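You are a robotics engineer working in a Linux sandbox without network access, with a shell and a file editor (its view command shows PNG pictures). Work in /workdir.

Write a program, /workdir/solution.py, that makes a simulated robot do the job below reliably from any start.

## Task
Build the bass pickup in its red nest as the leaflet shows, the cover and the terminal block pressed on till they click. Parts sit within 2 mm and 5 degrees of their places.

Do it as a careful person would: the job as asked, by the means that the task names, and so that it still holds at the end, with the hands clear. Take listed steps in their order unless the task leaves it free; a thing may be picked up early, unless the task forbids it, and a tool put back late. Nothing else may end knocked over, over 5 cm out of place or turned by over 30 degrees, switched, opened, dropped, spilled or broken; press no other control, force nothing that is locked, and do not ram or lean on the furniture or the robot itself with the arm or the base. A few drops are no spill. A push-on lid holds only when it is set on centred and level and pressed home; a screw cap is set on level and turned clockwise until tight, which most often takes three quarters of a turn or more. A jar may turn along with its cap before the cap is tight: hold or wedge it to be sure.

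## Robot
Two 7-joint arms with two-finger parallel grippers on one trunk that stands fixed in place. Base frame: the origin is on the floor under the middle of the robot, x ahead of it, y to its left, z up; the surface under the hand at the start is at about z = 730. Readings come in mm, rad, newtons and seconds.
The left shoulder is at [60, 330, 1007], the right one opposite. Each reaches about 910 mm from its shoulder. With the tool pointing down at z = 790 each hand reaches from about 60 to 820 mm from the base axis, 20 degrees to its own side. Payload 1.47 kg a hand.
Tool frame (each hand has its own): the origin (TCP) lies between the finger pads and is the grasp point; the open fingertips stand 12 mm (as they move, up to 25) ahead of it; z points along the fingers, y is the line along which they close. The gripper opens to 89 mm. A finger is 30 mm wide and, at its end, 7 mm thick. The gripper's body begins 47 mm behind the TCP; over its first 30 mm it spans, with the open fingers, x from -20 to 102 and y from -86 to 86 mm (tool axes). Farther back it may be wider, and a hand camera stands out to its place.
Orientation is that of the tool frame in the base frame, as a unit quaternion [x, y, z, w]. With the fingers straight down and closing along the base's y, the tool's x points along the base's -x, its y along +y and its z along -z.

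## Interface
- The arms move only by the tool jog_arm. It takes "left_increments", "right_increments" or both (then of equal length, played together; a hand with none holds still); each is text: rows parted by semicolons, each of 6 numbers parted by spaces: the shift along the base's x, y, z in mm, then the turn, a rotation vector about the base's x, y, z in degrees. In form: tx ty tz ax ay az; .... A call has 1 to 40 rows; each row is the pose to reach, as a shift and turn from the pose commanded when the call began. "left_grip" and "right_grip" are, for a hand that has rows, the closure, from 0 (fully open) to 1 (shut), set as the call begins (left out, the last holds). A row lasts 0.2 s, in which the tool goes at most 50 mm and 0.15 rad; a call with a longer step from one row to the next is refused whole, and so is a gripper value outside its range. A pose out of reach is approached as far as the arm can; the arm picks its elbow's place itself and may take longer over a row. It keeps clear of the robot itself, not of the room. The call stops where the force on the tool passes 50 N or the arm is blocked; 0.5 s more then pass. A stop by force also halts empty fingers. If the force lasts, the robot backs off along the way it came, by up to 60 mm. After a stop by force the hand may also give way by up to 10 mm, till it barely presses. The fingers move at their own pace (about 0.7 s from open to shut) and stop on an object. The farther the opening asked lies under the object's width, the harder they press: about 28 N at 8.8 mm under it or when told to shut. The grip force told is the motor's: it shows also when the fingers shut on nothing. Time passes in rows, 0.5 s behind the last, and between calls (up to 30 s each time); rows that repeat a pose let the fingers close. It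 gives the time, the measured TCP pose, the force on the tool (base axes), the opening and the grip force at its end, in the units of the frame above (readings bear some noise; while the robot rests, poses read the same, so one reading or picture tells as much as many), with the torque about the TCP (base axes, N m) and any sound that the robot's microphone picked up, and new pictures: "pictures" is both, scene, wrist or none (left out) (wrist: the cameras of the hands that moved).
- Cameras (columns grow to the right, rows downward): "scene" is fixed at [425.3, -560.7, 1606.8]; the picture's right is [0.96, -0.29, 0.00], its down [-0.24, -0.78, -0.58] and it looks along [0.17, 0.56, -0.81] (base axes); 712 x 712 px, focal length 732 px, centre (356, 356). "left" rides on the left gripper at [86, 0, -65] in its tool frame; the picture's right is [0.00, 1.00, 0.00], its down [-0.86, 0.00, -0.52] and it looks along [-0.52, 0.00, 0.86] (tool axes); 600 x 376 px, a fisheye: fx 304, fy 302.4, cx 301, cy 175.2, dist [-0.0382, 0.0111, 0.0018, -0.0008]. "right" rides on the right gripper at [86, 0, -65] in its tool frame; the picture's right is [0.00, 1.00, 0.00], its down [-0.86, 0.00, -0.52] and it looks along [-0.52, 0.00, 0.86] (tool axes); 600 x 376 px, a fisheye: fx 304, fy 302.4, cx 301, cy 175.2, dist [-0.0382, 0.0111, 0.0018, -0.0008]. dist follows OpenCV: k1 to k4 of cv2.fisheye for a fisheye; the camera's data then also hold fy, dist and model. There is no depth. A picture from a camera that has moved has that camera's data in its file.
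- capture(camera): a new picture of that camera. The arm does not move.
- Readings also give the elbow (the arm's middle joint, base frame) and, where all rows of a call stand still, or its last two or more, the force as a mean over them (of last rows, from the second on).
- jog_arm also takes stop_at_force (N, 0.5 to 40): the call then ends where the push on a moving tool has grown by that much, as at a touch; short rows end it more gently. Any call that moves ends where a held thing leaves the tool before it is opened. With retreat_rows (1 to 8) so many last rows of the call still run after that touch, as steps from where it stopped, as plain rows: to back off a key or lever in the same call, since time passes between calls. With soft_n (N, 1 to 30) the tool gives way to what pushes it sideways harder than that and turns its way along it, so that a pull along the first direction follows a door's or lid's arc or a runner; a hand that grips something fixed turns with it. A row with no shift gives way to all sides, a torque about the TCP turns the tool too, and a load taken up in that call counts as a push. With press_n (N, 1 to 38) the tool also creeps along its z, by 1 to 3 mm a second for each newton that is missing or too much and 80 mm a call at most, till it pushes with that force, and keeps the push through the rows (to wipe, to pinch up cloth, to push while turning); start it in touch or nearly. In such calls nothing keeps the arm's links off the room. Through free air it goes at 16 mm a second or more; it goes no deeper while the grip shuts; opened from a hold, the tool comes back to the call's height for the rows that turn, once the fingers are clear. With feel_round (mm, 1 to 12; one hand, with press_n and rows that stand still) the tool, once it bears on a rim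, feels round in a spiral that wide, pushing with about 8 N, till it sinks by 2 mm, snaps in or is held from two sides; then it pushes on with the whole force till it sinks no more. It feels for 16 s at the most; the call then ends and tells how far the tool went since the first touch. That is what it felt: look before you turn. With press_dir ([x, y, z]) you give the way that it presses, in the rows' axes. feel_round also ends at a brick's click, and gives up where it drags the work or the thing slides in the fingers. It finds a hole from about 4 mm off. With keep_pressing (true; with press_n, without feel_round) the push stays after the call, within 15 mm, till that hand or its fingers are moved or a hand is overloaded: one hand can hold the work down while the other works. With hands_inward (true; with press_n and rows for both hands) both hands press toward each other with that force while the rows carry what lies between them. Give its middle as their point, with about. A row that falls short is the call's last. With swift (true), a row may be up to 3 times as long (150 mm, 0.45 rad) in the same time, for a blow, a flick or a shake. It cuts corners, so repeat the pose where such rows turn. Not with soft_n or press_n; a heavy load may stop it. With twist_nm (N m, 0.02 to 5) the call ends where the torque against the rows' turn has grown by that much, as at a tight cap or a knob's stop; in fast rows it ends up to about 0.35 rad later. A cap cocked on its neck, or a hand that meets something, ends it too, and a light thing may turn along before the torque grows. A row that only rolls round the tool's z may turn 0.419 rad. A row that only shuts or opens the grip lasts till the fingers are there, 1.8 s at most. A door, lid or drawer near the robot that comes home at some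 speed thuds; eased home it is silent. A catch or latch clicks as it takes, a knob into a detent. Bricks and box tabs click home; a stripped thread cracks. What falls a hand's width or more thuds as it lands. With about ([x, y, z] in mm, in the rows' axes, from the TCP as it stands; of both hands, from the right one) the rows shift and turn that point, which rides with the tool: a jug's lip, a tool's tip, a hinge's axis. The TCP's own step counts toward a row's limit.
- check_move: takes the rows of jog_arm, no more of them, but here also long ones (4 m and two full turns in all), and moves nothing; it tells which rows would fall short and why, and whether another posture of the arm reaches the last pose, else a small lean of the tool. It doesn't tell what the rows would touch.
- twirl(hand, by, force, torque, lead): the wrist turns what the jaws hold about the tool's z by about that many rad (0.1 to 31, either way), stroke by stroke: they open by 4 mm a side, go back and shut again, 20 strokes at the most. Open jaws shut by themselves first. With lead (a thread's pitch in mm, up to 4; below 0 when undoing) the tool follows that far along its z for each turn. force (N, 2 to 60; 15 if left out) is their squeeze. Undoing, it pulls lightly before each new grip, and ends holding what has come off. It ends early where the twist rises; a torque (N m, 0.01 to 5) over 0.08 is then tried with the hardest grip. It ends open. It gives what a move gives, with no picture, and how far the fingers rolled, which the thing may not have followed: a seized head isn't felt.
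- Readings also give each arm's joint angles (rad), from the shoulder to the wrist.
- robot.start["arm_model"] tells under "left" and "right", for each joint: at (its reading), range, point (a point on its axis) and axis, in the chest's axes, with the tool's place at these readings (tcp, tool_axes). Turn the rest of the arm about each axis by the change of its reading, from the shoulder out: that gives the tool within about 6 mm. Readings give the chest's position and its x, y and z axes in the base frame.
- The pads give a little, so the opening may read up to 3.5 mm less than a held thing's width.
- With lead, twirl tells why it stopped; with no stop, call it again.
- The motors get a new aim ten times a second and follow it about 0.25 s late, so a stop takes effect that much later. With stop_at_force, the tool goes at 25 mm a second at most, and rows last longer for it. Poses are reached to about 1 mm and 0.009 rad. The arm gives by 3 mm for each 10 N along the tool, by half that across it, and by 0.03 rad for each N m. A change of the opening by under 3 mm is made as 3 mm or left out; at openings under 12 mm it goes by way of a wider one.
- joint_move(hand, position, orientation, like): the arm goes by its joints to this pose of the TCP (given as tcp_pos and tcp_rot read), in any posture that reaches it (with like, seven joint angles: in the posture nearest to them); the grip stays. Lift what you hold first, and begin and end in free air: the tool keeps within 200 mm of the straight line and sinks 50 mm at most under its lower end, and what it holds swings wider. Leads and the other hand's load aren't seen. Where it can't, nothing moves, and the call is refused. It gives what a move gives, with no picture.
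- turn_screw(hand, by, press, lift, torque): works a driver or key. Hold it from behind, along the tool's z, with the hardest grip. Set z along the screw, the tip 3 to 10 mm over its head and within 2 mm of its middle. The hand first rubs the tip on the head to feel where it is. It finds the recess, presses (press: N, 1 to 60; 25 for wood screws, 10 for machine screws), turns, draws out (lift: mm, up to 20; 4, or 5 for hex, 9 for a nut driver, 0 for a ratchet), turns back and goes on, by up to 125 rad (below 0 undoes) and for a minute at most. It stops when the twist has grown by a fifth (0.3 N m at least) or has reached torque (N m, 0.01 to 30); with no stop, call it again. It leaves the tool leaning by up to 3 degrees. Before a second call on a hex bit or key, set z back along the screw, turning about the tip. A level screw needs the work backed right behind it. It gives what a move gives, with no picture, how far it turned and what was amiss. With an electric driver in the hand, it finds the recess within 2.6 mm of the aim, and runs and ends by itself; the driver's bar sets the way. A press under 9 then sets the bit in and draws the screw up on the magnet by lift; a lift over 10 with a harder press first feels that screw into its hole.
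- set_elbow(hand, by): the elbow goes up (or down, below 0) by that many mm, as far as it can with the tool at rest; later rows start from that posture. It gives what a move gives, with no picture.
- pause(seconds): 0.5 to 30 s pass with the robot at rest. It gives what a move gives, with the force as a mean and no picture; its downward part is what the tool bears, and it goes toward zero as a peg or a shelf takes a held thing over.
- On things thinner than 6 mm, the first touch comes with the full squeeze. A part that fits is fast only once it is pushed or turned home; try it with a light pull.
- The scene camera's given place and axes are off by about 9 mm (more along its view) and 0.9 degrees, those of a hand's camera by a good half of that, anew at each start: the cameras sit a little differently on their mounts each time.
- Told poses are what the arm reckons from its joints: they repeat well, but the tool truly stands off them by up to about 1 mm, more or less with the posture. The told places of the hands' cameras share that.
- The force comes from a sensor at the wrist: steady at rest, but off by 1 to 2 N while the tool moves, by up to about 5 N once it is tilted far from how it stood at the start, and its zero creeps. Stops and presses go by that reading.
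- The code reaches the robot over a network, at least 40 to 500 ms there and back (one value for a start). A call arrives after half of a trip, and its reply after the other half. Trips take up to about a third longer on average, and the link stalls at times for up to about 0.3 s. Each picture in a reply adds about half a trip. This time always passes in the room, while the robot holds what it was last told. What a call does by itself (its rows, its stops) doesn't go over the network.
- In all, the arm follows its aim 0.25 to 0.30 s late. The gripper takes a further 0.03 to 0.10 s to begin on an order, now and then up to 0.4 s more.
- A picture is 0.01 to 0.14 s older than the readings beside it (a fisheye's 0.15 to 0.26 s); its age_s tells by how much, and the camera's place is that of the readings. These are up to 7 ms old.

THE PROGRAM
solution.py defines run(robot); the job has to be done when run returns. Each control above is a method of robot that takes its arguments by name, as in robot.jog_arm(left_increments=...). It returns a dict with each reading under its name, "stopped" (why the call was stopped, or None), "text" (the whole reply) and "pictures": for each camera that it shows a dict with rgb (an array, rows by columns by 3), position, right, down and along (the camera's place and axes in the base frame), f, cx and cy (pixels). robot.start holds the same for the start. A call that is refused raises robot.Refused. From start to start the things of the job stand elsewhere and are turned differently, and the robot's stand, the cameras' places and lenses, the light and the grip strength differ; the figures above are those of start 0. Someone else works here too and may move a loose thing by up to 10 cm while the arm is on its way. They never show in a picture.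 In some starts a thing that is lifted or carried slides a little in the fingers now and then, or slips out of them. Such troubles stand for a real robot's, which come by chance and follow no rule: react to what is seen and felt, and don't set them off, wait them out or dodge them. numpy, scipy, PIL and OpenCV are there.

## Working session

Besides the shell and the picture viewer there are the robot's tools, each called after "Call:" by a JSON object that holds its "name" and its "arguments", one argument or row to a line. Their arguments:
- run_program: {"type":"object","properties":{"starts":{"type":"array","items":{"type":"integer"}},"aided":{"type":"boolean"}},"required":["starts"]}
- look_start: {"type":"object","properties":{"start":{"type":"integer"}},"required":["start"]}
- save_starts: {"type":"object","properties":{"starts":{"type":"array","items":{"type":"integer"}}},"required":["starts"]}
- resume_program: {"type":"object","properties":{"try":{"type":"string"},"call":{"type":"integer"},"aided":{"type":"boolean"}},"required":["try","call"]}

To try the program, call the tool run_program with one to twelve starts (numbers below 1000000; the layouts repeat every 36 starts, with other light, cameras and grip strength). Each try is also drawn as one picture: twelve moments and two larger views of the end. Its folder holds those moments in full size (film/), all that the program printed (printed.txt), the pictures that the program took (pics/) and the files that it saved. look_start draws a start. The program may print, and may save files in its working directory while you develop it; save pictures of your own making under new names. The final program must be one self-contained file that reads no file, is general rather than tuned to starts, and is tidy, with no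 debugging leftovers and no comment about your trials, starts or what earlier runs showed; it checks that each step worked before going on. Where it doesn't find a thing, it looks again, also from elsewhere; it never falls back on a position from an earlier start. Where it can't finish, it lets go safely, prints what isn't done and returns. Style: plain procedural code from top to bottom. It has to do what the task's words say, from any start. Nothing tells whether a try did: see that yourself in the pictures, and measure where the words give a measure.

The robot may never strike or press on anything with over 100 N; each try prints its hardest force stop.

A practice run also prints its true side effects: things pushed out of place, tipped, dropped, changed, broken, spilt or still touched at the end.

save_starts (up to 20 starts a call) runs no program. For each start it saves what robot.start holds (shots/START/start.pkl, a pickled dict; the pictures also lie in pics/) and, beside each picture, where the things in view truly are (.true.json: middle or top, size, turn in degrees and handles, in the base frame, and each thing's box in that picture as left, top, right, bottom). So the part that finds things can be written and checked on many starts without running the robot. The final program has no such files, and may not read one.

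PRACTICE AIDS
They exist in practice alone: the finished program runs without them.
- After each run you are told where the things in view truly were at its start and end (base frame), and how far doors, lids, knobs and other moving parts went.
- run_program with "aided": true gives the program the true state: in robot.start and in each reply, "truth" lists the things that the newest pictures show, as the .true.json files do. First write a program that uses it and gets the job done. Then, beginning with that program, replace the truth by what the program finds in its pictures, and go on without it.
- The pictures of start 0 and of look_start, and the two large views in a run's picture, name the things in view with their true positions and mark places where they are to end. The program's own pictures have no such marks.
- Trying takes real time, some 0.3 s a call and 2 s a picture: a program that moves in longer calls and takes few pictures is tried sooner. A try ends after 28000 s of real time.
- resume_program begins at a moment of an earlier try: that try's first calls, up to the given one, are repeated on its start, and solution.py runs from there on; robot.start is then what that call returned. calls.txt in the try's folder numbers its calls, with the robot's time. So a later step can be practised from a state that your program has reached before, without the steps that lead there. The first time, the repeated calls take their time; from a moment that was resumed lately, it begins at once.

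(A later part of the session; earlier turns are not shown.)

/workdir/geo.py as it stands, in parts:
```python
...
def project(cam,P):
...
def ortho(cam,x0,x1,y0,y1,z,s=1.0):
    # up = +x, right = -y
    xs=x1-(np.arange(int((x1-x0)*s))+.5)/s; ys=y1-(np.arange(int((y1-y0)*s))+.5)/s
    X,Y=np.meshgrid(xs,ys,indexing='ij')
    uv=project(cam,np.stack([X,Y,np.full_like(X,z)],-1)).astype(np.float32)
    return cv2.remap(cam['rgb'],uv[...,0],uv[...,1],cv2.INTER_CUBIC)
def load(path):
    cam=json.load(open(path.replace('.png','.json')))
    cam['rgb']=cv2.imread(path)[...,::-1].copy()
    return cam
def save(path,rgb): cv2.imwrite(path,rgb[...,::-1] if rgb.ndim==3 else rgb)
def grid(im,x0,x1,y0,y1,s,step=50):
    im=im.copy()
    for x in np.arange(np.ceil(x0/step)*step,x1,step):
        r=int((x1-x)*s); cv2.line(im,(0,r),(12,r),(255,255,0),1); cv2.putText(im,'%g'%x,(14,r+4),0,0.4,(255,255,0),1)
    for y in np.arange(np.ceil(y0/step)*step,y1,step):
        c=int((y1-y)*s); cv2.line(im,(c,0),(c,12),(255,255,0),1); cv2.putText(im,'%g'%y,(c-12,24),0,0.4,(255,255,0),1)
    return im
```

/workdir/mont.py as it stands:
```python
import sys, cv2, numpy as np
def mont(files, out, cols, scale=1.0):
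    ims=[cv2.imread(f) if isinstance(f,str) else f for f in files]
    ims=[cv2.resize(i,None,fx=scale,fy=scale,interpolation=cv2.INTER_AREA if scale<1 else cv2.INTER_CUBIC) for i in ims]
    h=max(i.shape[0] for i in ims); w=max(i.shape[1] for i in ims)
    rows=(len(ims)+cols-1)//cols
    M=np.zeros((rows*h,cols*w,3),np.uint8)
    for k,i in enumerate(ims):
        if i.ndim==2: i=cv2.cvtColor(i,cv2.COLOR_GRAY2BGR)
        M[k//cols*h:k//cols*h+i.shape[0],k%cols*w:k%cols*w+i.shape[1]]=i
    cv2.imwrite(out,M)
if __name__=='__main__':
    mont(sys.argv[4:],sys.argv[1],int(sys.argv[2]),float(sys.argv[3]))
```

```bash
cd /workdir; grep -v "^left_\|^chest" runs/005_start10/printed.txt | head -75 | cut -c1-260; python3 - <<'E'
from geo import *
np.set_printoptions(precision=4,suppress=True,linewidth=200)
L=pickle.load(open('runs/005_start10/log.pkl','rb'))
for r in L[:12]:
    h='right'
    if h in r['pictures']:
        c=r['pictures'][h]; R=Rot.from_quat(r[h+'_tcp_rot']); p=np.array(r[h+'_tcp_pos'])
        print(R.inv().apply(c['position']-p),R.inv().apply(c['along']),R.inv().apply(c['right']))
E
```

```text
jm [520.1, -250.2, 950.2] [-0.986, 1.492, 2.018, 1.96, -1.314, 1.948, -2.105] [260.0, -546.1, 1052.1] [] 7.3
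time_s: 7.3
right_tcp_pos: [520.1, -250.2, 950.2]
right_tcp_rot: [-0.002, 1.0, 0.001, -0.001]
right_force: [0.0, 0.1, -0.1]
right_torque: [-0.01, 0.01, 0.0]
right_width: 89.0
right_gripper_force: 0.1
right_joint angles: [-0.986, 1.492, 2.018, 1.96, -1.314, 1.948, -2.105]
right_elbow: [260.0, -546.1, 1052.1]
nest [602.1, -24.8, 915.2] [-0.253, 1.391, 1.778, 1.323, -1.447, 1.817, -2.035] [350.0, -352.1, 1070.2] [] 9.7
nest [642.4, -25.4, 847.2] [-0.194, 1.478, 1.691, 1.194, -1.529, 1.716, -2.129] [356.0, -335.0, 1041.0] [] 11.5
nest [658.4, -24.4, 853.9] [0.23, 1.426, 1.641, 0.408, -1.457, 1.883, -2.471] [330.0, -213.1, 1053.0] ['right hand out of reach, approached as far as the arm can: row 3 (row 3: the arm is stretched; short by 12.0 mm and 0.14 rad)'] 13.1
nest [641.2, -33.9, 855.5] [-0.216, 1.478, 1.719, 1.211, -1.532, 1.742, -2.918] [354.9, -342.1, 1041.9] [] 15.7
nest [643.0, -36.0, 855.4] [-0.218, 1.473, 1.71, 1.208, -1.524, 1.737, -3.06] [355.2, -341.9, 1042.9] ['right hand out of reach, approached as far as the arm can: row 2 (row 2: joint 7 at its end (1 is at the shoulder); short by 1.0 mm and 0.122 rad)'] 17.1
nest [641.9, -16.2, 855.5] [-0.157, 1.45, 1.677, 1.15, -1.503, 1.717, -1.353] [355.1, -323.9, 1048.0] [] 21.1
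nest [649.2, -12.8, 855.8] [-0.12, 1.452, 1.679, 1.089, -1.513, 1.721, -0.593] [353.9, -312.9, 1047.0] [] 23.7
nest [597.8, -25.3, 852.1] [-0.468, 1.41, 1.632, 1.791, -1.737, 1.51, -1.805] [341.1, -412.9, 1057.0] [] 27.5
plate [482.3, 1.3, 873.5] [-0.408, 1.426, 1.751, 1.806, -1.391, 1.707, -1.719] [345.2, -396.9, 1059.1] [] 29.4
plate [513.8, 0.3, 821.3] [-0.384, 1.484, 1.656, 1.735, -1.471, 1.641, -1.785] [350.0, -391.0, 1037.1] [] 31.2
plate [546.9, 1.5, 812.3] [-0.012, 1.517, 1.614, 0.909, -1.15, 1.932, -2.155] [353.0, -281.0, 1025.0] [] 33.4
plate [513.2, -1.8, 828.3] [-0.319, 1.667, 1.829, 1.679, -1.607, 1.873, -3.061] [354.1, -374.0, 992.9] ['right hand out of reach, approached as far as the arm can: row 11 (row 11: joint 7 at its end (1 is at the shoulder); short by 5.0 mm and 0.14 rad)'] 36.6
plate [509.9, 2.2, 831.1] [-0.342, 1.7, 1.852, 1.74, -1.655, 1.861, -0.372] [352.0, -381.0, 984.0] [] 42.0
plate [474.1, 1.3, 821.5] [-0.494, 1.573, 1.679, 2.196, -1.951, 1.705, -1.491] [343.0, -423.0, 1012.0] [] 45.6
cover [466.2, -217.2, 873.6] [-1.038, 1.665, 1.922, 2.231, -1.428, 1.908, -1.943] [251.0, -557.8, 998.0] [] 48.0
cover [530.6, -217.0, 821.9] [-0.675, 1.63, 1.768, 1.504, -1.237, 2.073, -2.182] [321.1, -472.9, 1000.2] [] 50.2
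cover [502.5, -222.3, 834.6] [-0.894, 1.744, 1.876, 2.019, -1.52, 2.03, -3.06] [281.9, -526.0, 971.8] ['right hand out of reach, approached as far as the arm can: row 9 (row 9: joint 7 at its end (1 is at the shoulder); short by 3.0 mm and 0.105 rad)'] 52.9
cover [492.2, -210.0, 839.8] [-1.005, 1.669, 1.827, 2.171, -1.51, 1.84, -0.672] [260.2, -549.9, 991.9] [] 57.7
cover [484.8, -181.3, 831.0] [-0.75, 1.48, 1.735, 2.122, -1.566, 1.974, -0.485] [308.1, -491.0, 1042.0] [] 59.7
block [647.3, -189.7, 852.6] [-0.623, 1.555, 1.794, 1.504, -1.564, 1.789, -2.253] [327.9, -458.9, 1023.2] [] 63.1
block [651.6, -190.3, 808.2] [-0.836, 1.644, 1.669, 1.895, -1.918, 1.515, -2.096] [295.0, -512.1, 991.0] [] 65.1
block [657.7, -197.7, 808.4] [-0.92, 1.611, 1.618, 1.812, -1.632, 1.281, -3.061] [278.9, -530.9, 998.0] ['right hand out of reach, approached as far as the arm can: row 7 (row 7: joint 7 at its end (1 is at the shoulder); short by 1.0 mm and 0.105 rad)'] 67.4
block [665.4, -175.9, 808.4] [-0.33, 1.449, 1.559, 1.26, -1.669, 1.878, -0.674] [352.0, -374.9, 1041.9] [] 72.5
rack [653.1, -270.3, 851.3] [-0.785, 1.508, 1.744, 1.538, -1.506, 1.749, -2.379] [303.1, -500.1, 1034.0] [] 76.2
rack [664.0, -253.5, 851.2] [-0.723, 1.499, 1.733, 1.477, -1.513, 1.74, -1.15] [313.3, -483.8, 1036.0] [] 79.4
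0 89.0 0.2
0.3 62.1 0.0
0.6 35.8 0.1
0.75 22.1 0.0
0.9 8.0 0.0
1.0 0.0 22.6
stopped stopped in row 13 (right hand): the force on the tool changed by as much as was asked; the commanded pose now lies on the row's line, as far along as the tool got
1.0 0.0 [380.0, -379.4, 754.5] [0.2, 0.0, 0.3] 100.8
    [380.1, -379.4, 754.5] [0.2, -0.2, 0.3]
stopped stopped in row 12 (right hand): the force on the tool changed by as much as was asked; the commanded pose now lies on the row's line, as far along as the tool got
0.88 10.9 [380.2, -380.4, 755.3] [0.2, 0.0, 0.3] 107.1
    [380.2, -380.4, 755.3] [0.2, 0.0, 0.3]
stopped stopped in row 12 (right hand): the force on the tool changed by as much as was asked; the commanded pose now lies on the row's line, as far along as the tool got
0.7 26.9 [379.9, -379.9, 755.2] [0.2, 0.0, 0.4] 113.5
    [379.9, -379.9, 755.2] [0.1, -0.2, 0.4]
stopped stopped in row 16 (right hand): the force on the tool changed by as much as was asked; the commanded pose now lies on the row's line, as far along as the tool got
0.35 57.9 [380.5, -379.6, 751.8] [0.1, -0.2, 0.3] 120.6
    [380.6, -379.6, 751.9] [0.1, -0.3, 0.3]
stopped stopped in row 26 (right hand): the force on the tool changed by as much as was asked; the commanded pose now lies on the row's line, as far along as the tool got
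0 89.0 [380.2, -380.5, 742.4] [0.3, 0.1, 0.6] 129.9
    [380.3, -380.6, 742.5] [0.3, 0.0, 0.3]
time_s: 131.1
right_tcp_pos: [380.3, -380.6, 742.5]
right_tcp_rot: [-0.001, 1.0, 0.002, 0.0]
right_force: [0.3, 0.0, 0.3]
right_mean force: [0.24, -0.03, 0.47]
right_torque: [0.0, 0.04, 0.0]
right_width: 89.0
right_gripper_force: 0.1
right_joint angles: [-1.847, 1.689, 1.52, 2.637, -1.67, 1.649, -2.353]
right_elbow: [31.1, -623.9, 969.9]
jm [520.5, 249.0, 950.6] [-0.986, 1.494, 2.018, 1.958, -1.314, 1.946, -2.101] [260.1, 546.0, 1052.0] [] 137.4
nest [601.0, -24.4, 914.8] [-0.086, 1.372, 1.744, 1.159, -1.459, 1.812, -2.039] [349.0, 303.1, 1073.9] [] 140.1
nest [643.4, -25.2, 847.7] [-0.009, 1.445, 1.637, 0.988, -1.501, 1.693, -2.154] [350.9, 280.0, 1046.9] [] 141.8
nest [644.1, -15.7, 854.5] [-0.035, 1.454, 1.674, 1.012, -1.522, 1.719, -3.056] [351.9, 288.0, 1047.0] ['left hand out of reach, approached as far as the arm can: row 8 (row 8: joint 7 at its end (1 is at the shoulder); short by 2.0 mm and 0.14 rad)'] 144.4
nest [643.6, -35.7, 855.5] [0.052, 1.438, 1.646, 0.908, -1.504, 1.714, -1.127] [346.9, 263.3, 1050.0] [] 149.4
black [733.3, 83.5, 851.9] [0.187, 1.426, 1.564, 0.333, -1.513, 1.703, -2.499] [335.1, 223.9, 1048.9] ['left hand out of reach, approached as far as the arm can: row 8 (row 8: the arm is stretched; short by 20.0 mm and 0.122 rad)'] 152.0
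black [742.6, 98.3, 815.8] [-0.375, 1.487, 1.538, 1.309, -1.77, 1.36, -2.171] [351.1, 388.1, 1030.0] [] 154.1
black [751.4, 110.3, 816.0] [-0.456, 1.562, 1.6, 1.262, -1.599, 1.253, -3.06] [346.0, 412.0, 1011.2] ['left hand out of reach, approached as far as the arm can: row 6 (row 6: joint 7 at its end (1 is at the shoulder); short by 2.0 mm and 0.087 rad)'] 157.1
cream [761.2, 256.8, 850.8] [-0.305, 1.403, 1.527, 0.745, -1.424, 1.66, -2.698] [352.2, 367.1, 1054.0] [] 160.5
[ 85.8   0.6 -65.1] [-0.5164 -0.0008  0.8563] [0.0016 1.     0.0018]
[ 85.673    0.3975 -64.9743] [-0.5159 -0.0002  0.8566] [0.0009 1.     0.0009]
[ 85.6728   0.587  -65.0701] [-0.5149 -0.0015  0.8572] [0.0009 1.     0.0021]
[ 85.874    0.7587 -65.1266] [-0.516  -0.0012  0.8565] [-0.0004  1.      0.001 ]
[ 85.5096  -0.0381 -64.9734] [-0.515  -0.0012  0.8572] [-0.0001  1.      0.0015]
[ 85.5178  -0.3857 -65.2237] [-0.5153  0.0019  0.857 ] [ 0.0018  1.     -0.0011]
[ 86.2882   0.8973 -65.4679] [-0.5159 -0.0001  0.8566] [0.0017 1.0001 0.0011]
[ 86.9895   0.954  -64.9783] [-0.5183 -0.0017  0.8551] [-0.001   1.      0.0014]
[ 85.5632   0.1071 -64.6217] [-0.5158 -0.0006  0.8567] [0.0013 1.     0.0015]
[ 85.7114   0.2013 -65.0153] [-0.5152 -0.0009  0.8571] [0.0007 1.     0.0015]
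```

```bash
cd /workdir; python3 - <<'E'
from geo import *
from mont import mont
L=pickle.load(open('runs/005_start10/log.pkl','rb'))
V=[(r['tag'],h,r['pictures'][h]) for r in L[1:] for h in r['pictures'] if h!='scene']
print([(i,v[0],v[1]) for i,v in enumerate(V)])
def o(i,b,z,s,g=1.3):
    im=ortho(V[i][2],*b,z,s); im=np.clip(im*g,0,255).astype(np.uint8)
    return grid(im,*b,s,10 if s>4 else 20)[...,::-1]
b=(590,710,-125,75)
b2=(470,550,-75,75)
mont([o(2,b,758,4.5),o(10,b2,744,6),o(4,b,758,4.5),o(13,b2,744,6)],'v/a.png',2,1)
E
```

```text
[(0, 'nest', 'right'), (1, 'nest', 'right'), (2, 'nest', 'right'), (3, 'nest', 'right'), (4, 'nest', 'right'), (5, 'nest', 'right'), (6, 'nest', 'right'), (7, 'nest', 'right'), (8, 'plate', 'right'), (9, 'plate', 'right'), (10, 'plate', 'right'), (11, 'plate', 'right'), (12, 'plate', 'right'), (13, 'plate', 'right'), (14, 'cover', 'right'), (15, 'cover', 'right'), (16, 'cover', 'right'), (17, 'cover', 'right'), (18, 'cover', 'right'), (19, 'block', 'right'), (20, 'block', 'right'), (21, 'block', 'right'), (22, 'block', 'right'), (23, 'rack', 'right'), (24, 'rack', 'right'), (25, 'finger', 'right'), (26, 'finger', 'right'), (27, 'finger', 'right'), (28, 'finger', 'right'), (29, 'finger', 'right'), (30, 'finger', 'right'), (31, 'nest', 'left'), (32, 'nest', 'left'), (33, 'nest', 'left'), (34, 'nest', 'left'), (35, 'black', 'left'), (36, 'black', 'left'), (37, 'black', 'left'), (38, 'cream', 'left'), (39, 'cream', 'left'), (40, 'cream', 'left'), (41, 'bars', 'left'), (42, 'bars', 'left'), (43, 'bars', 'left'), (44, 'bars', 'left'), (45, 'finger', 'left'), (46, 'finger', 'left'), (47, 'finger', 'left'), (48, 'finger', 'left'), (49, 'finger', 'left'), (50, 'finger', 'left')]
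```

View /workdir/v/a.png

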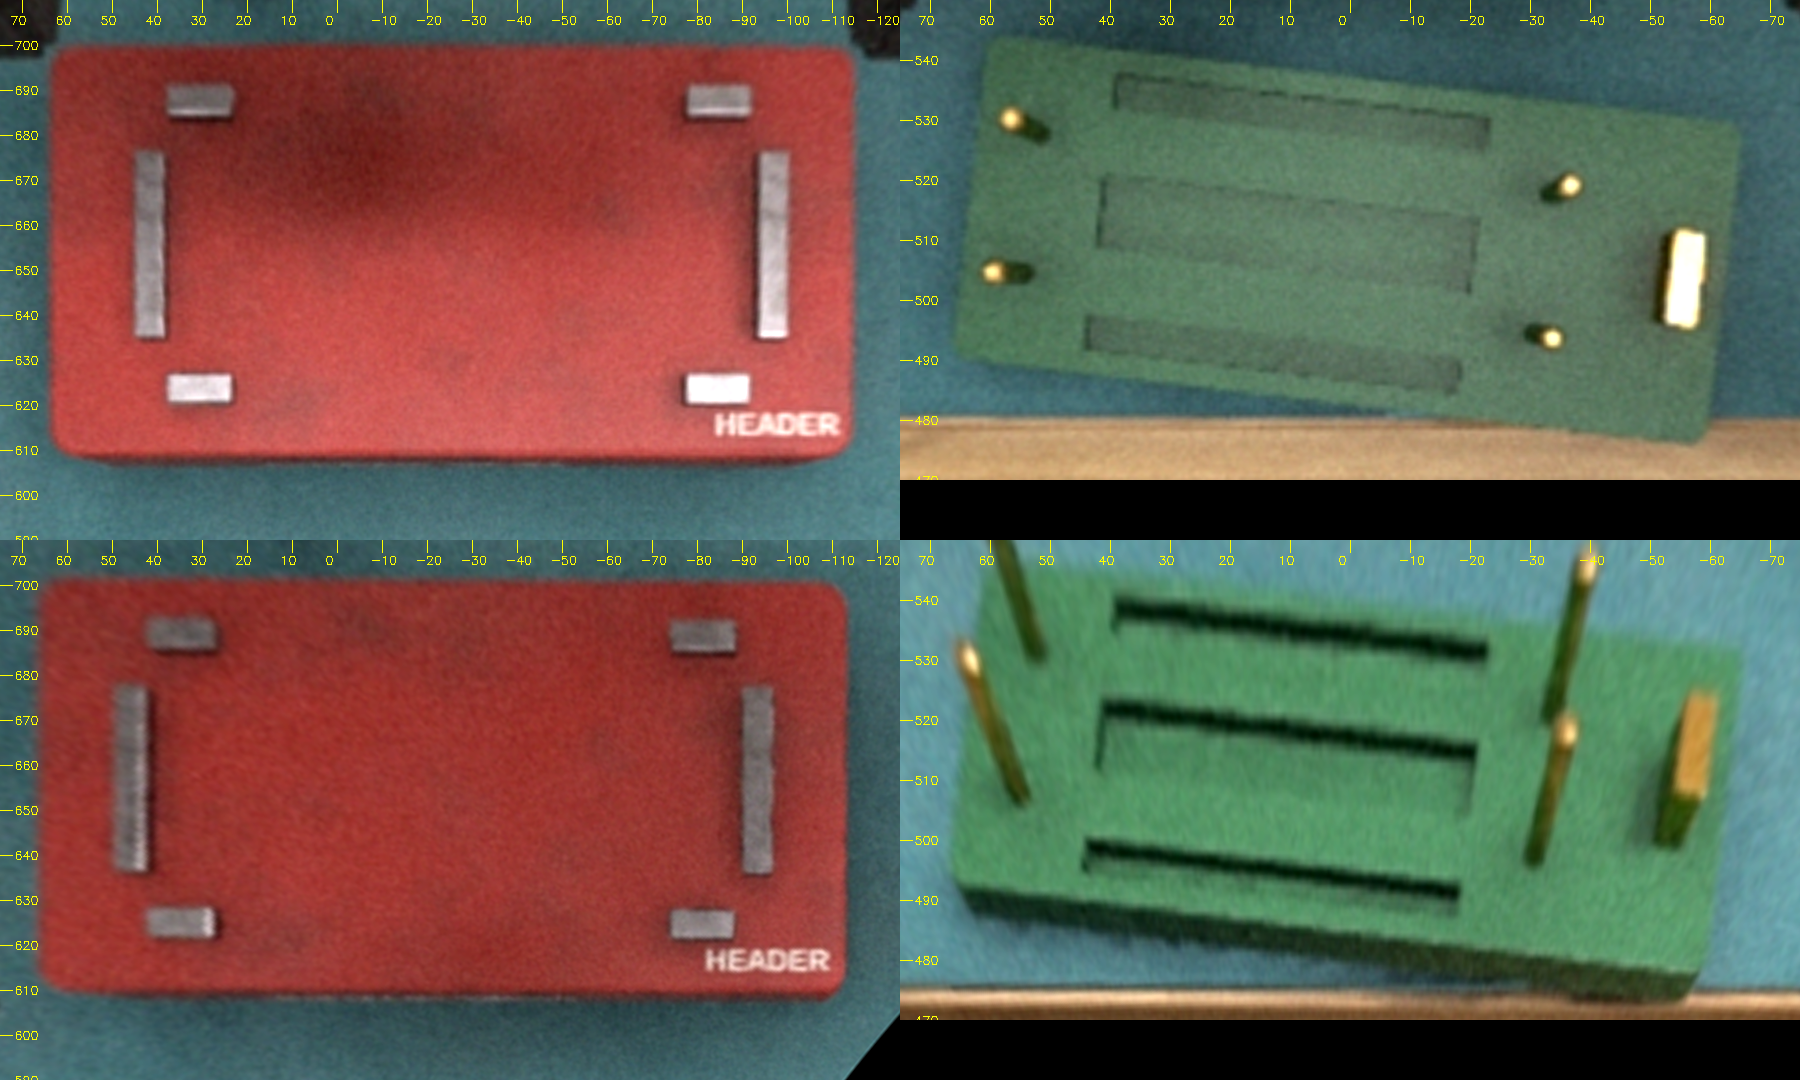

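```bash
cd /workdir; cat > d10.py <<'E'
from geo import *
from mont import mont
L=pickle.load(open('/workdir/runs/005_start10/log.pkl','rb'))
V=[(r['tag'],h,r['pictures'][h],r) for r in L[1:] for h in r['pictures'] if h!='scene']
def zoom(cam,P,half,size=400,g=1.0,gam=0.7):
    u,v=project(cam,P); s=size/(2*half)
    M=np.array([[-1/s,0,u+half],[0,-1/s,v+half]])
    im=cv2.warpAffine(cam['rgb'],M,(size,size),flags=cv2.INTER_CUBIC|cv2.WARP_INVERSE_MAP)
    return (np.clip(im/255*g,0,1)**gam*255).astype(np.uint8)[...,::-1].copy()
E
python3 - <<'E'
from d10 import *
ims=[zoom(V[i][2],[494,-217,750],120) for i in (15,16,18)]+[zoom(V[i][2],[665,-190,746],32) for i in (20,21,22)]
ims+=[zoom(V[i][2],[764,98,746],100) for i in (35,36,37)]+[zoom(V[i][2],[779,258,746],100) for i in (38,40)]+[zoom(V[42][2],[635,215,751],170)]
ims+=[zoom(V[20][2],[719,-171,751],32),zoom(V[23][2],[743,-283,751],32),zoom(V[43][2],[627,165,751],70),zoom(V[43][2],[637,265,751],70)]
mont(ims,'v/a.png',4,1)
mont([V[i][2]['rgb'][::-1,::-1,::-1][:200].copy() for i in (25,27,29,30,45,50)],'v/b.png',3,1)
E
```

```text
(no output)
```

View /workdir/v/a.png

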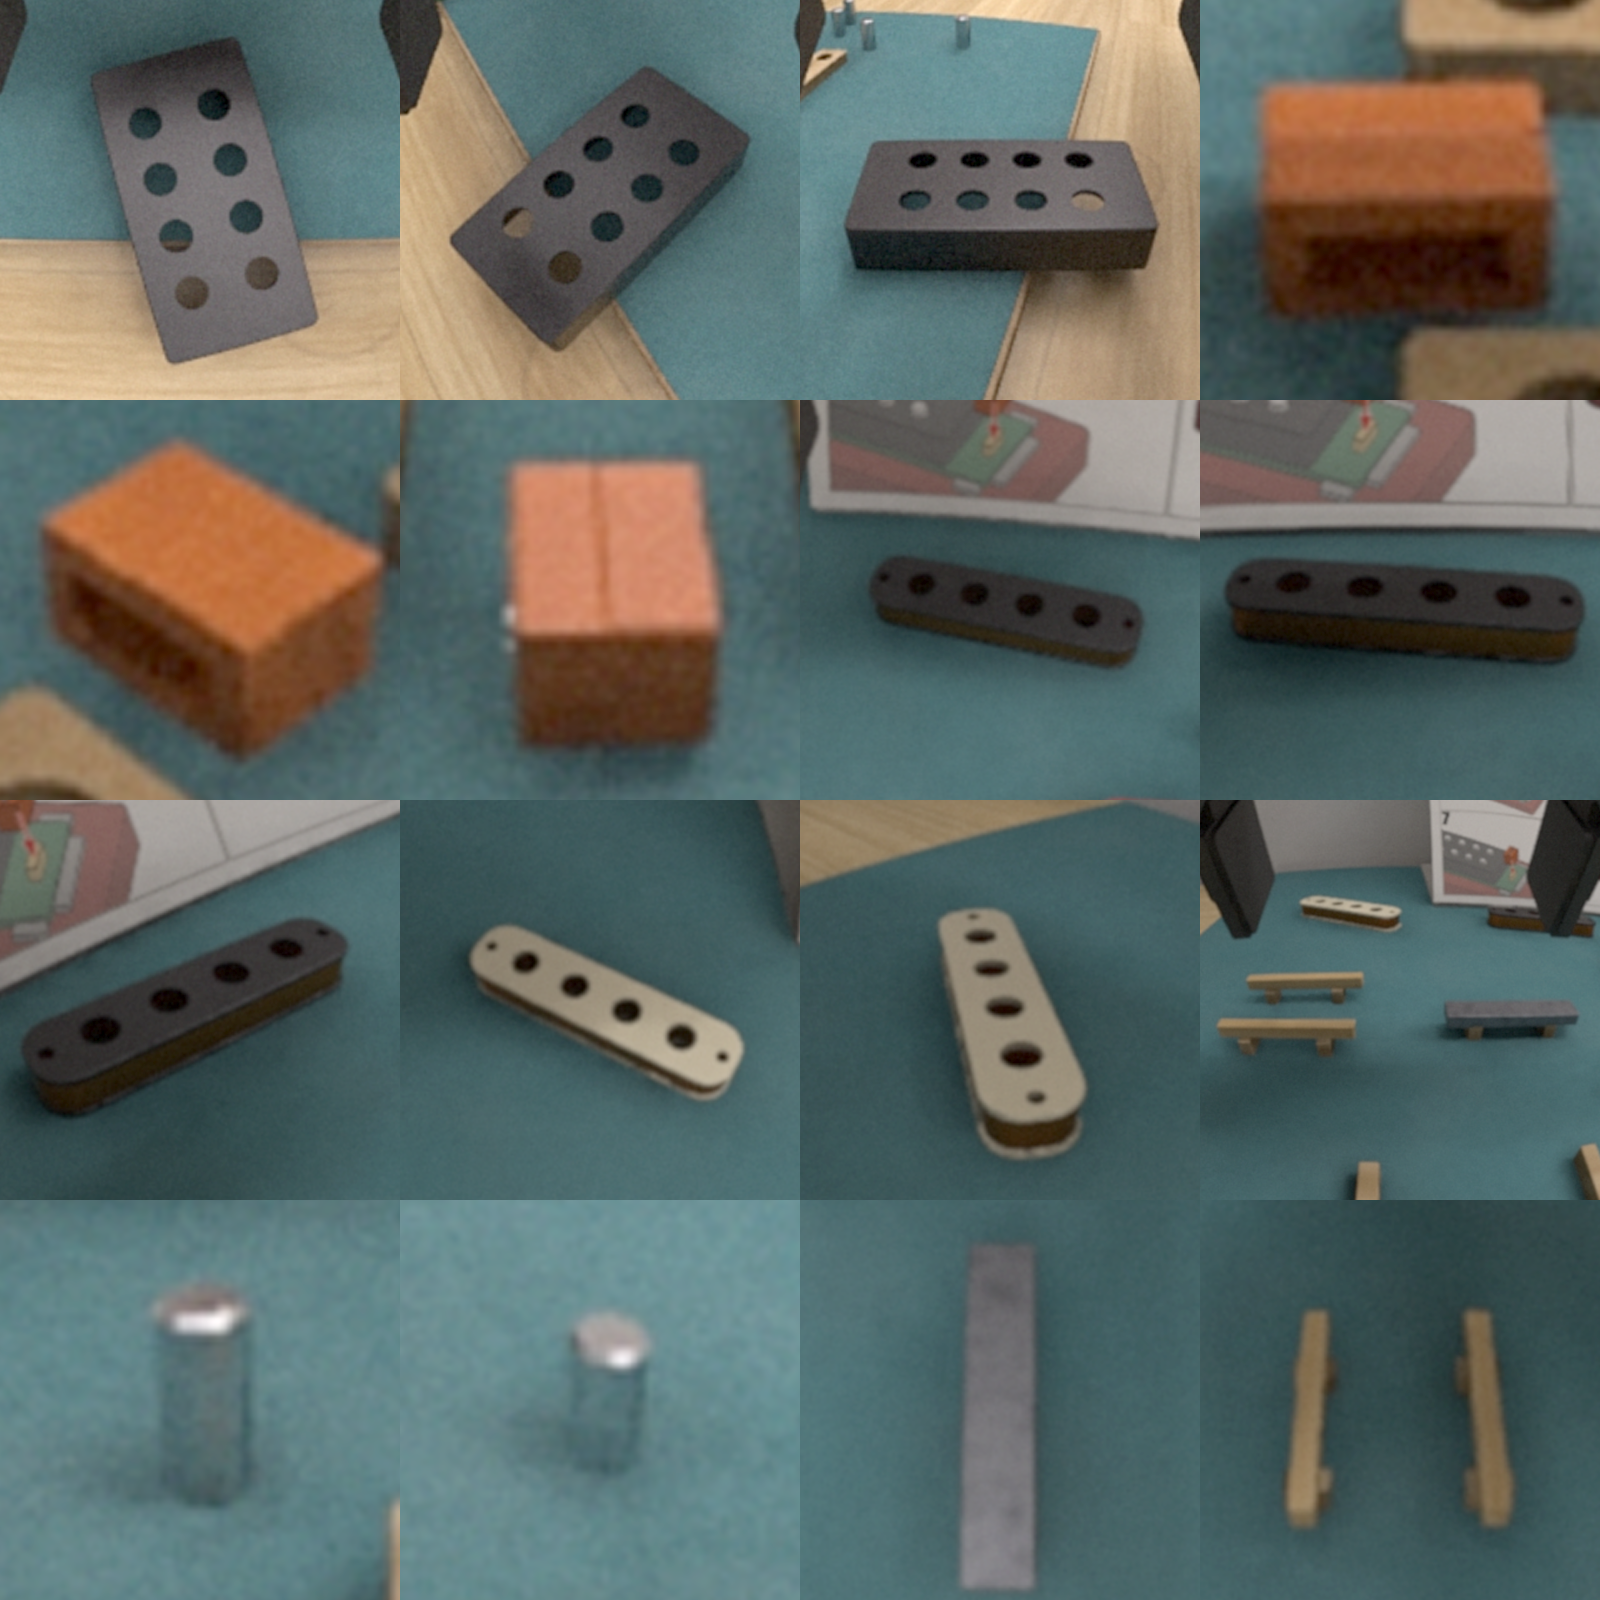

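View /workdir/v/b.png

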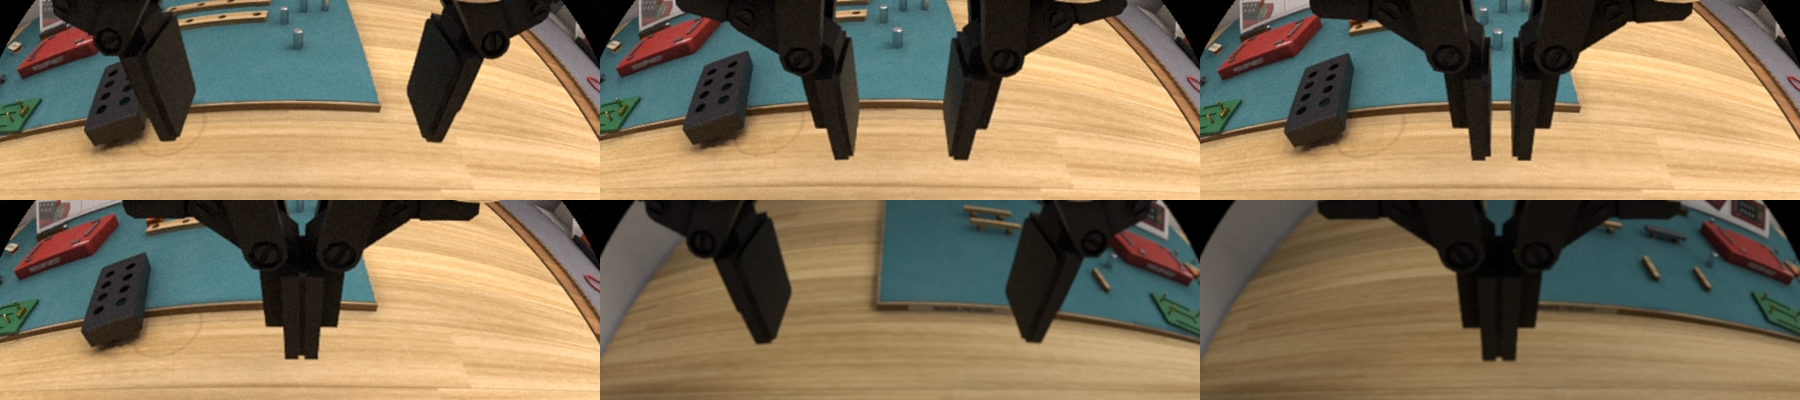

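```bash
cd /workdir; mkdir -p src; cat > src/a_geometry.py <<'E'
import cv2
import numpy as np
from scipy import ndimage
from scipy.spatial.transform import Rotation

X, Y, Z = np.eye(3)


# ---------------------------------------------------------------- frames (4 x 4, mm)

def frame(place=(0, 0, 0), axes=None):
    pose = np.eye(4)
    pose[:3, 3] = place
    if axes is not None:
        pose[:3, :3] = axes
    return pose


def turn(axis, degrees):
    return frame(axes=cv2.Rodrigues(np.asarray(axis, float) * np.radians(degrees))[0])


def shift(x=0.0, y=0.0, z=0.0):
    return frame((x, y, z))


def inverse(pose):
    return frame(-pose[:3, :3].T @ pose[:3, 3], pose[:3, :3].T)


def carry(pose, points):
    return np.asarray(points, float) @ pose[:3, :3].T + pose[:3, 3]


def nudge(six):
    """The frame of a shift (mm) and a rotation vector (degrees)."""
    return frame(six[:3], cv2.Rodrigues(np.radians(np.asarray(six[3:6], float)))[0])


def turn_between(start, goal):
    """Rotation vector (degrees, base axes) that takes one frame's axes to another's."""
    return np.degrees(Rotation.from_matrix(goal[:3, :3] @ start[:3, :3].T).as_rotvec())


def unit(vectors):
    vectors = np.asarray(vectors, float)
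    return vectors / (np.linalg.norm(vectors, axis=-1, keepdims=True) + 1e-12)


def heading(direction):
    return np.degrees(np.arctan2(direction[1], direction[0]))


def lean(direction):
    """Degrees between a direction and straight up."""
    return np.degrees(np.arccos(np.clip(unit(direction)[2], -1, 1)))


# ---------------------------------------------------------------- lenses

def to_pixels(lens, points):
    """Pixels of points given in the camera's own frame."""
    x, y, z = points[..., 0], points[..., 1], points[..., 2]
    if lens["dist"] is None:
        scale = 1 / np.maximum(z, 1e-6)
    else:
        radius = np.hypot(x, y) + 1e-9
        angle = np.arctan2(radius, z)
        scale = angle * np.polyval([*lens["dist"][::-1], 1], np.minimum(angle, 1.5) ** 2) / radius
    return np.stack([lens["cx"] + lens["fx"] * scale * x, lens["cy"] + lens["fy"] * scale * y], -1)


def to_rays(lens, pixels):
    """Unit rays of pixels, in the camera's own frame."""
    pixels = np.asarray(pixels, float)
    x = (pixels[..., 0] - lens["cx"]) / lens["fx"]
    y = (pixels[..., 1] - lens["cy"]) / lens["fy"]
    if lens["dist"] is None:
        return unit(np.stack([x, y, np.ones_like(x)], -1))
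    bent = np.hypot(x, y) + 1e-9
    angle = bent
    for _ in range(6):
        angle = bent / np.polyval([*lens["dist"][::-1], 1], angle ** 2)
    return np.stack([np.sin(angle) * x / bent, np.sin(angle) * y / bent, np.cos(angle)], -1)


def sample(image, pixels):
    """Values of an image at an array of pixels of any shape."""
    flat = np.clip(pixels, -5, 5000).reshape(-1, 2).astype(np.float32)
    count = len(flat)
    flat = np.concatenate([flat, np.zeros((-count % 1024 or 1024, 2), np.float32)]).reshape(-1, 1024, 2)
    values = cv2.remap(image, flat, None, cv2.INTER_LINEAR, borderMode=cv2.BORDER_REPLICATE)
    return values.reshape(-1, *image.shape[2:])[:count].reshape(*pixels.shape[:-1], *image.shape[2:])


# ---------------------------------------------------------------- edge models
# An edge model is an array with one row for each sample: its place, the edge's
# direction, the normals of the two faces that meet there, and, for the flank
# of a rod, the rod's signed radius.

def edge(start, end, face_a, face_b, step=2.0, radius=0.0):
    start, end = np.asarray(start, float), np.asarray(end, float)
    count = max(2, int(np.linalg.norm(end - start) / step + 0.37))
    places = start + (end - start) * ((np.arange(count) + 0.5) / count)[:, None]
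    rest = np.r_[unit(end - start), face_a, face_b, radius]
    return np.hstack([places, np.tile(rest, (count, 1))])


def arc(x, y, z, radius, face=Z, outward=1, span=(0, 360), count=20):
    angles = np.radians(span[0] + (span[1] - span[0]) * (np.arange(count) + 0.5) / count)
    spokes = np.stack([np.cos(angles), np.sin(angles), np.zeros(count)], 1)
    return np.hstack([spokes * radius + (x, y, z), np.cross(Z, spokes), np.tile(face, (count, 1)),
                      spokes * outward, np.zeros((count, 1))])


def rim(x, y, z, length, width, corner=0.0, face=Z, outward=1, step=2.0):
    """The outline of a level rectangle with rounded corners."""
    a, b = length / 2, width / 2
    clip = max(corner, 0.6)
    pieces = []
    for s in (1, -1):
        pieces.append(edge((x - a + clip, y + s * b, z), (x + a - clip, y + s * b, z), face, Y * s * outward, step))
        pieces.append(edge((x + s * a, y - b + clip, z), (x + s * a, y + b - clip, z), face, X * s * outward,
                           min(step, width / 6)))
    if corner > 2.5:
        for k, (sx, sy) in enumerate(((1, 1), (-1, 1), (-1, -1), (1, -1))):
            pieces.append(arc(x + sx * (a - corner), y + sy * (b - corner), z, corner, face, outward,
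                              (90 * k, 90 * k + 90), 8 if corner > 7 else 3))
    return np.vstack(pieces)


def rod(x, y, low, high, radius, step=1.5):
    return np.vstack([edge((x, y, low), (x, y, high), Z, -Z, step, s * radius) for s in (1, -1)])


def cuboid(x, y, low, high, length, width, step=2.0):
    posts = [edge((x + sx * length / 2, y + sy * width / 2, low + 0.5),
                  (x + sx * length / 2, y + sy * width / 2, high - 0.5), X * sx, Y * sy, step)
             for sx in (1, -1) for sy in (1, -1)]
    return np.vstack([rim(x, y, high, length, width, step=step),
                      rim(x, y, low, length, width, face=-Z, step=step), *posts])


def box(x, y, low, high, length, width):
    """A solid block, as its frame and half sizes."""
    return shift(x, y, (low + high) / 2), np.array([length, width, high - low]) / 2


def moved(pose, boxes, grow=0.0):
    return [(pose @ centre, half + grow) for centre, half in boxes]


def hidden(eye, points, boxes):
    """Which points have one of the boxes between them and the eye."""
    result = np.zeros(len(points), bool)
    for centre, half in boxes:
        back = inverse(centre)
        origin = carry(back, eye)
        way = carry(back, points) - origin
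        way[np.abs(way) < 1e-9] = 1e-9
        near, far = (-half - origin) / way, (half - origin) / way
        enter, leave = np.minimum(near, far).max(1), np.maximum(near, far).min(1)
        result |= (enter < leave) & (enter < 1) & (leave > 0)
    return result


def gap_to(points, boxes):
    """Distance of each point from the nearest box, negative inside it."""
    result = np.full(len(points), 1e3)
    for centre, half in boxes:
        over = np.abs(carry(inverse(centre), points)) - half
        result = np.minimum(result, np.linalg.norm(np.maximum(over, 0), axis=1) + np.minimum(over.max(1), 0))
    return result
E
cat > dev_fit.py <<'E'
exec(open('/workdir/src/a_geometry.py').read())
import pickle
np.set_printoptions(precision=3,suppress=True,linewidth=200)
MOUNT=frame((86.2,0,-65),np.array([[0,1,0],[-0.8563,0,-0.5165],[-0.5165,0,0.8563]]).T)
GAMMA=1.0
def mkview(c,r=None,h=None):
    A=np.array([c['right'],c['down'],c['along']],float).T
    u,_,vt=np.linalg.svd(A)
    img=(c['rgb'].astype(np.float32)/255)**GAMMA*255
    return dict(rgb=c['rgb'],img=img,told=frame(c['position'],u@vt),hand=h,width=r[h+'_width'] if r else None,
        fx=c['f'],fy=c.get('fy',c['f']),cx=c['cx']-PIX,cy=c['cy']-PIX,dist=list(c['dist']) if 'dist' in c else None)
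PIX=0.0
def places(model,pose):
    p=carry(pose,model[:,:3]); t=model[:,3:6]@pose[:3,:3].T
    return p+model[:,12:13]*unit(np.cross(t,p)),t
def visible(view,model,pose,boxes):
    p,t=places(model,pose); e=-unit(p)
    a=np.sum(model[:,6:9]@pose[:3,:3].T*e,1); b=np.sum(model[:,9:12]@pose[:3,:3].T*e,1)
    uv=to_pixels(view,p); H,W=view['img'].shape[:2]
    ok=(np.maximum(a,b)>0.05)&(uv[:,0]>4)&(uv[:,0]<W-5)&(uv[:,1]>4)&(uv[:,1]<H-5)&(e[:,2]<-0.45)
    return ok&~hidden(np.zeros(3),p,boxes)
def search(view,model,pose,reach):
    p,t=places(model,pose); uv=to_pixels(view,p)
    tt=unit(to_pixels(view,p+0.1*t)-uv); n=np.stack([-tt[:,1],tt[:,0]],1)
    s=np.arange(-reach-2.5,reach+2.51,0.5)
    pts=uv[:,None,None]+s[None,:,None,None]*n[:,None,None]+np.arange(-2,2.1,1)[None,None,:,None]*tt[:,None,None]
    prof=sample(view['img'],pts).mean(2)
    g=np.linalg.norm(ndimage.gaussian_filter1d(prof,1.3,axis=1,order=1,mode='nearest'),axis=2)*2
    peak=np.zeros_like(g,bool); peak[:,1:-1]=(g[:,1:-1]>=g[:,2:])&(g[:,1:-1]>g[:,:-2])
    sc=np.where(peak&(np.abs(s)<=reach+.25),g/(g+10)*np.exp(-0.5*(s/(0.7*reach))**2),0)
    k=np.clip(sc.argmax(1),1,len(s)-2); i=np.arange(len(k))
    a,b,c=g[i,k-1],g[i,k],g[i,k+1]
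    d=s[k]+0.5*np.clip(0.5*(a-c)/(a-2*b+c-1e-9),-.5,.5)
    w=np.where(sc.max(1)>0,b**2/(b**2+36),0)
    return uv+d[:,None]*n,n,w
def solve(build,x,spread,reaches,x0=None):
    x=np.array(x,float); x0=x.copy() if x0 is None else np.array(x0,float); spread=np.array(spread,float)
    free=np.flatnonzero(spread>0)
    for reach in reaches:
        S=build(x); obs=[]
        for view,model,pose,boxes in S:
            ok=visible(view,model,pose,boxes)
            obs.append((ok,)+search(view,model[ok],pose,reach))
        def res(x):
            return np.concatenate([np.sum((to_pixels(v,places(m[o[0]],T)[0])-o[1])*o[2],1) for (v,m,T,_),o in zip(build(x),obs)])
        r=res(x); J=np.stack([(res(x+1e-3*np.eye(len(x))[k])-r)/1e-3 for k in free],1); w0=np.concatenate([o[3] for o in obs])
        dx=np.zeros(len(free))
        for it in range(8):
            e=r+J@dx; w=w0/(1+(e/max(0.3,reach/(2+it)*0.6))**2)
            H=J.T@(J*w[:,None])+np.diag(1/spread[free]**2)
            dx=-np.linalg.solve(H,J.T@(w*r)+(x-x0)[free]/spread[free]**2)
        x[free]+=dx
    e=r+J@dx; k=np.cumsum([0]+[len(o[3]) for o in obs])
    return x,[(np.median(np.abs(e[a:b][w0[a:b]>.3])) if (w0[a:b]>.3).any() else -1) for a,b in zip(k[:-1],k[1:])]
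def draw(view,model,pose,boxes=(),scale=4,pad=15,gam=0.7,size=None):
    ok=visible(view,model,pose,boxes); uv=to_pixels(view,places(model[ok],pose)[0])
    if not ok.any(): return np.zeros((50,50,3),np.uint8)
    lo=uv.min(0)-pad; hi=uv.max(0)+pad
    if size: scale=size/(hi-lo).max()
    M=np.array([[-1/scale,0,hi[0]],[0,-1/scale,hi[1]]])
    im=cv2.warpAffine(view['rgb'],M,tuple(((hi-lo)*scale).astype(int)),flags=cv2.INTER_CUBIC|cv2.WARP_INVERSE_MAP)
    im=((im/255)**gam*255).astype(np.uint8)[...,::-1].copy()
    for q in (hi-uv)*scale: cv2.circle(im,(int(q[0]*8),int(q[1]*8)),8,(0,255,255),-1,cv2.LINE_AA,3)
    return im
def tip(w): return np.sqrt(55**2-(w/2-9)**2)-29.6
def finger_boxes(w,g=2):
    t=tip(w); out=[]
    for s in (1,-1):
        out+=[box(0,s*(w/2+3.5),t-22,t,30,7),box(0,s*(w/2+7),t-50,t-20,30,14),box(0,s*(w/2+18),t-90,t-40,36,36)]
    return moved(np.eye(4),out,g)
E
cat > g1.py <<'E'
from dev_fit import *
import dev_fit,sys
from mont import mont
dev_fit.GAMMA=float(sys.argv[1]) if len(sys.argv)>1 else 1
L=pickle.load(open('/workdir/runs/005_start10/log.pkl','rb'))
V=[mkview(r['pictures'][h],r,h) for r in L[1:] for h in r['pictures'] if h!='scene']
def nest(g):
    Ln,Wn,cr,gh,ex,el,ew,sx,sy,sl,sw=g
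    m=[rim(0,0,0,Ln,Wn,cr,step=3)]
    for s in (1,-1):
        m.append(rim(s*ex,0,gh,ew,el))
        for t in (1,-1): m.append(rim(s*sx,t*sy,gh,sl,sw))
    return np.vstack(m)
g0=[176,90,6,4,67,40,6,56,31,14,6]
def build(x):
    T=shift(*x[12:15])@turn(Z,-90)@nudge([0,0,0,*x[15:18]]); m=nest(x[18:29]); out=[]
    for i in list(range(8))+[31,32,33,34]:
        v=V[i]; C=v['told']@nudge(x[:6] if v['hand']=='right' else x[6:12])
        out.append((v,m,inverse(C)@T,moved(inverse(C)@v['told']@inverse(MOUNT),finger_boxes(v['width']))))
    return out
x=np.r_[np.zeros(12),650,-25,760,0,0,0,g0]
sp=np.r_[[5,5,5,.6,.6,.6]*2,5,5,5,.2,.2,1,np.zeros(11)]
x,e=solve(build,x,sp,[14,12,10,8,6,4,3,2]); print(x,np.array(e))
sp[18:]=2
x0=x.copy(); x0[:12]=0
x,e=solve(build,x,sp,[4,3,2,2,1.5,1.5],x0); print(x[:6],x[6:12],x[12:18],x[18:],np.array(e),sep='\n')
np.save('cal10.npy',x)
B=build(x)
mont([draw(*B[i],size=800) for i in (1,4,7,11)],'v/a.png',2,1)
E
python3 g1.py 2.2 | tail -5; python3 g1.py
```

```text
[ 0.37   1.197 -2.445  0.377  0.2   -0.245]
[-0.092  5.305 -2.588  0.594 -0.173  0.207]
[652.781 -26.461 761.624  -0.103  -0.035   0.157]
[172.769  89.807   6.143   3.776  67.321  39.584   5.726  55.792  30.945  13.062   5.876]
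[0.188 0.641 0.209 0.174 0.551 0.411 0.253 0.188 0.165 0.32  0.61  0.374]
[ -0.136   1.004  -2.274   0.308   0.376  -0.198   0.275   5.049  -1.487   0.52   -0.192   0.276 652.761 -26.184 761.683  -0.028   0.167   0.219 176.     90.      6.      4.     67.     40.
   6.     56.     31.     14.      6.   ] [0.327 0.577 0.278 0.381 0.611 0.587 0.341 0.339 0.215 0.497 0.576 0.477]
[-0.682  0.668 -0.911  0.271  0.513 -0.292]
[ 1.874  5.083 -1.341  0.582 -0.557  0.047]
[652.713 -26.309 761.471  -0.09    0.074   0.317]
[179.575  89.753   6.326   3.672  66.821  39.849   6.044  55.596  30.768  13.677   6.356]
[0.177 0.555 0.162 0.328 0.467 0.526 0.264 0.194 0.231 0.306 0.264 0.446]
```

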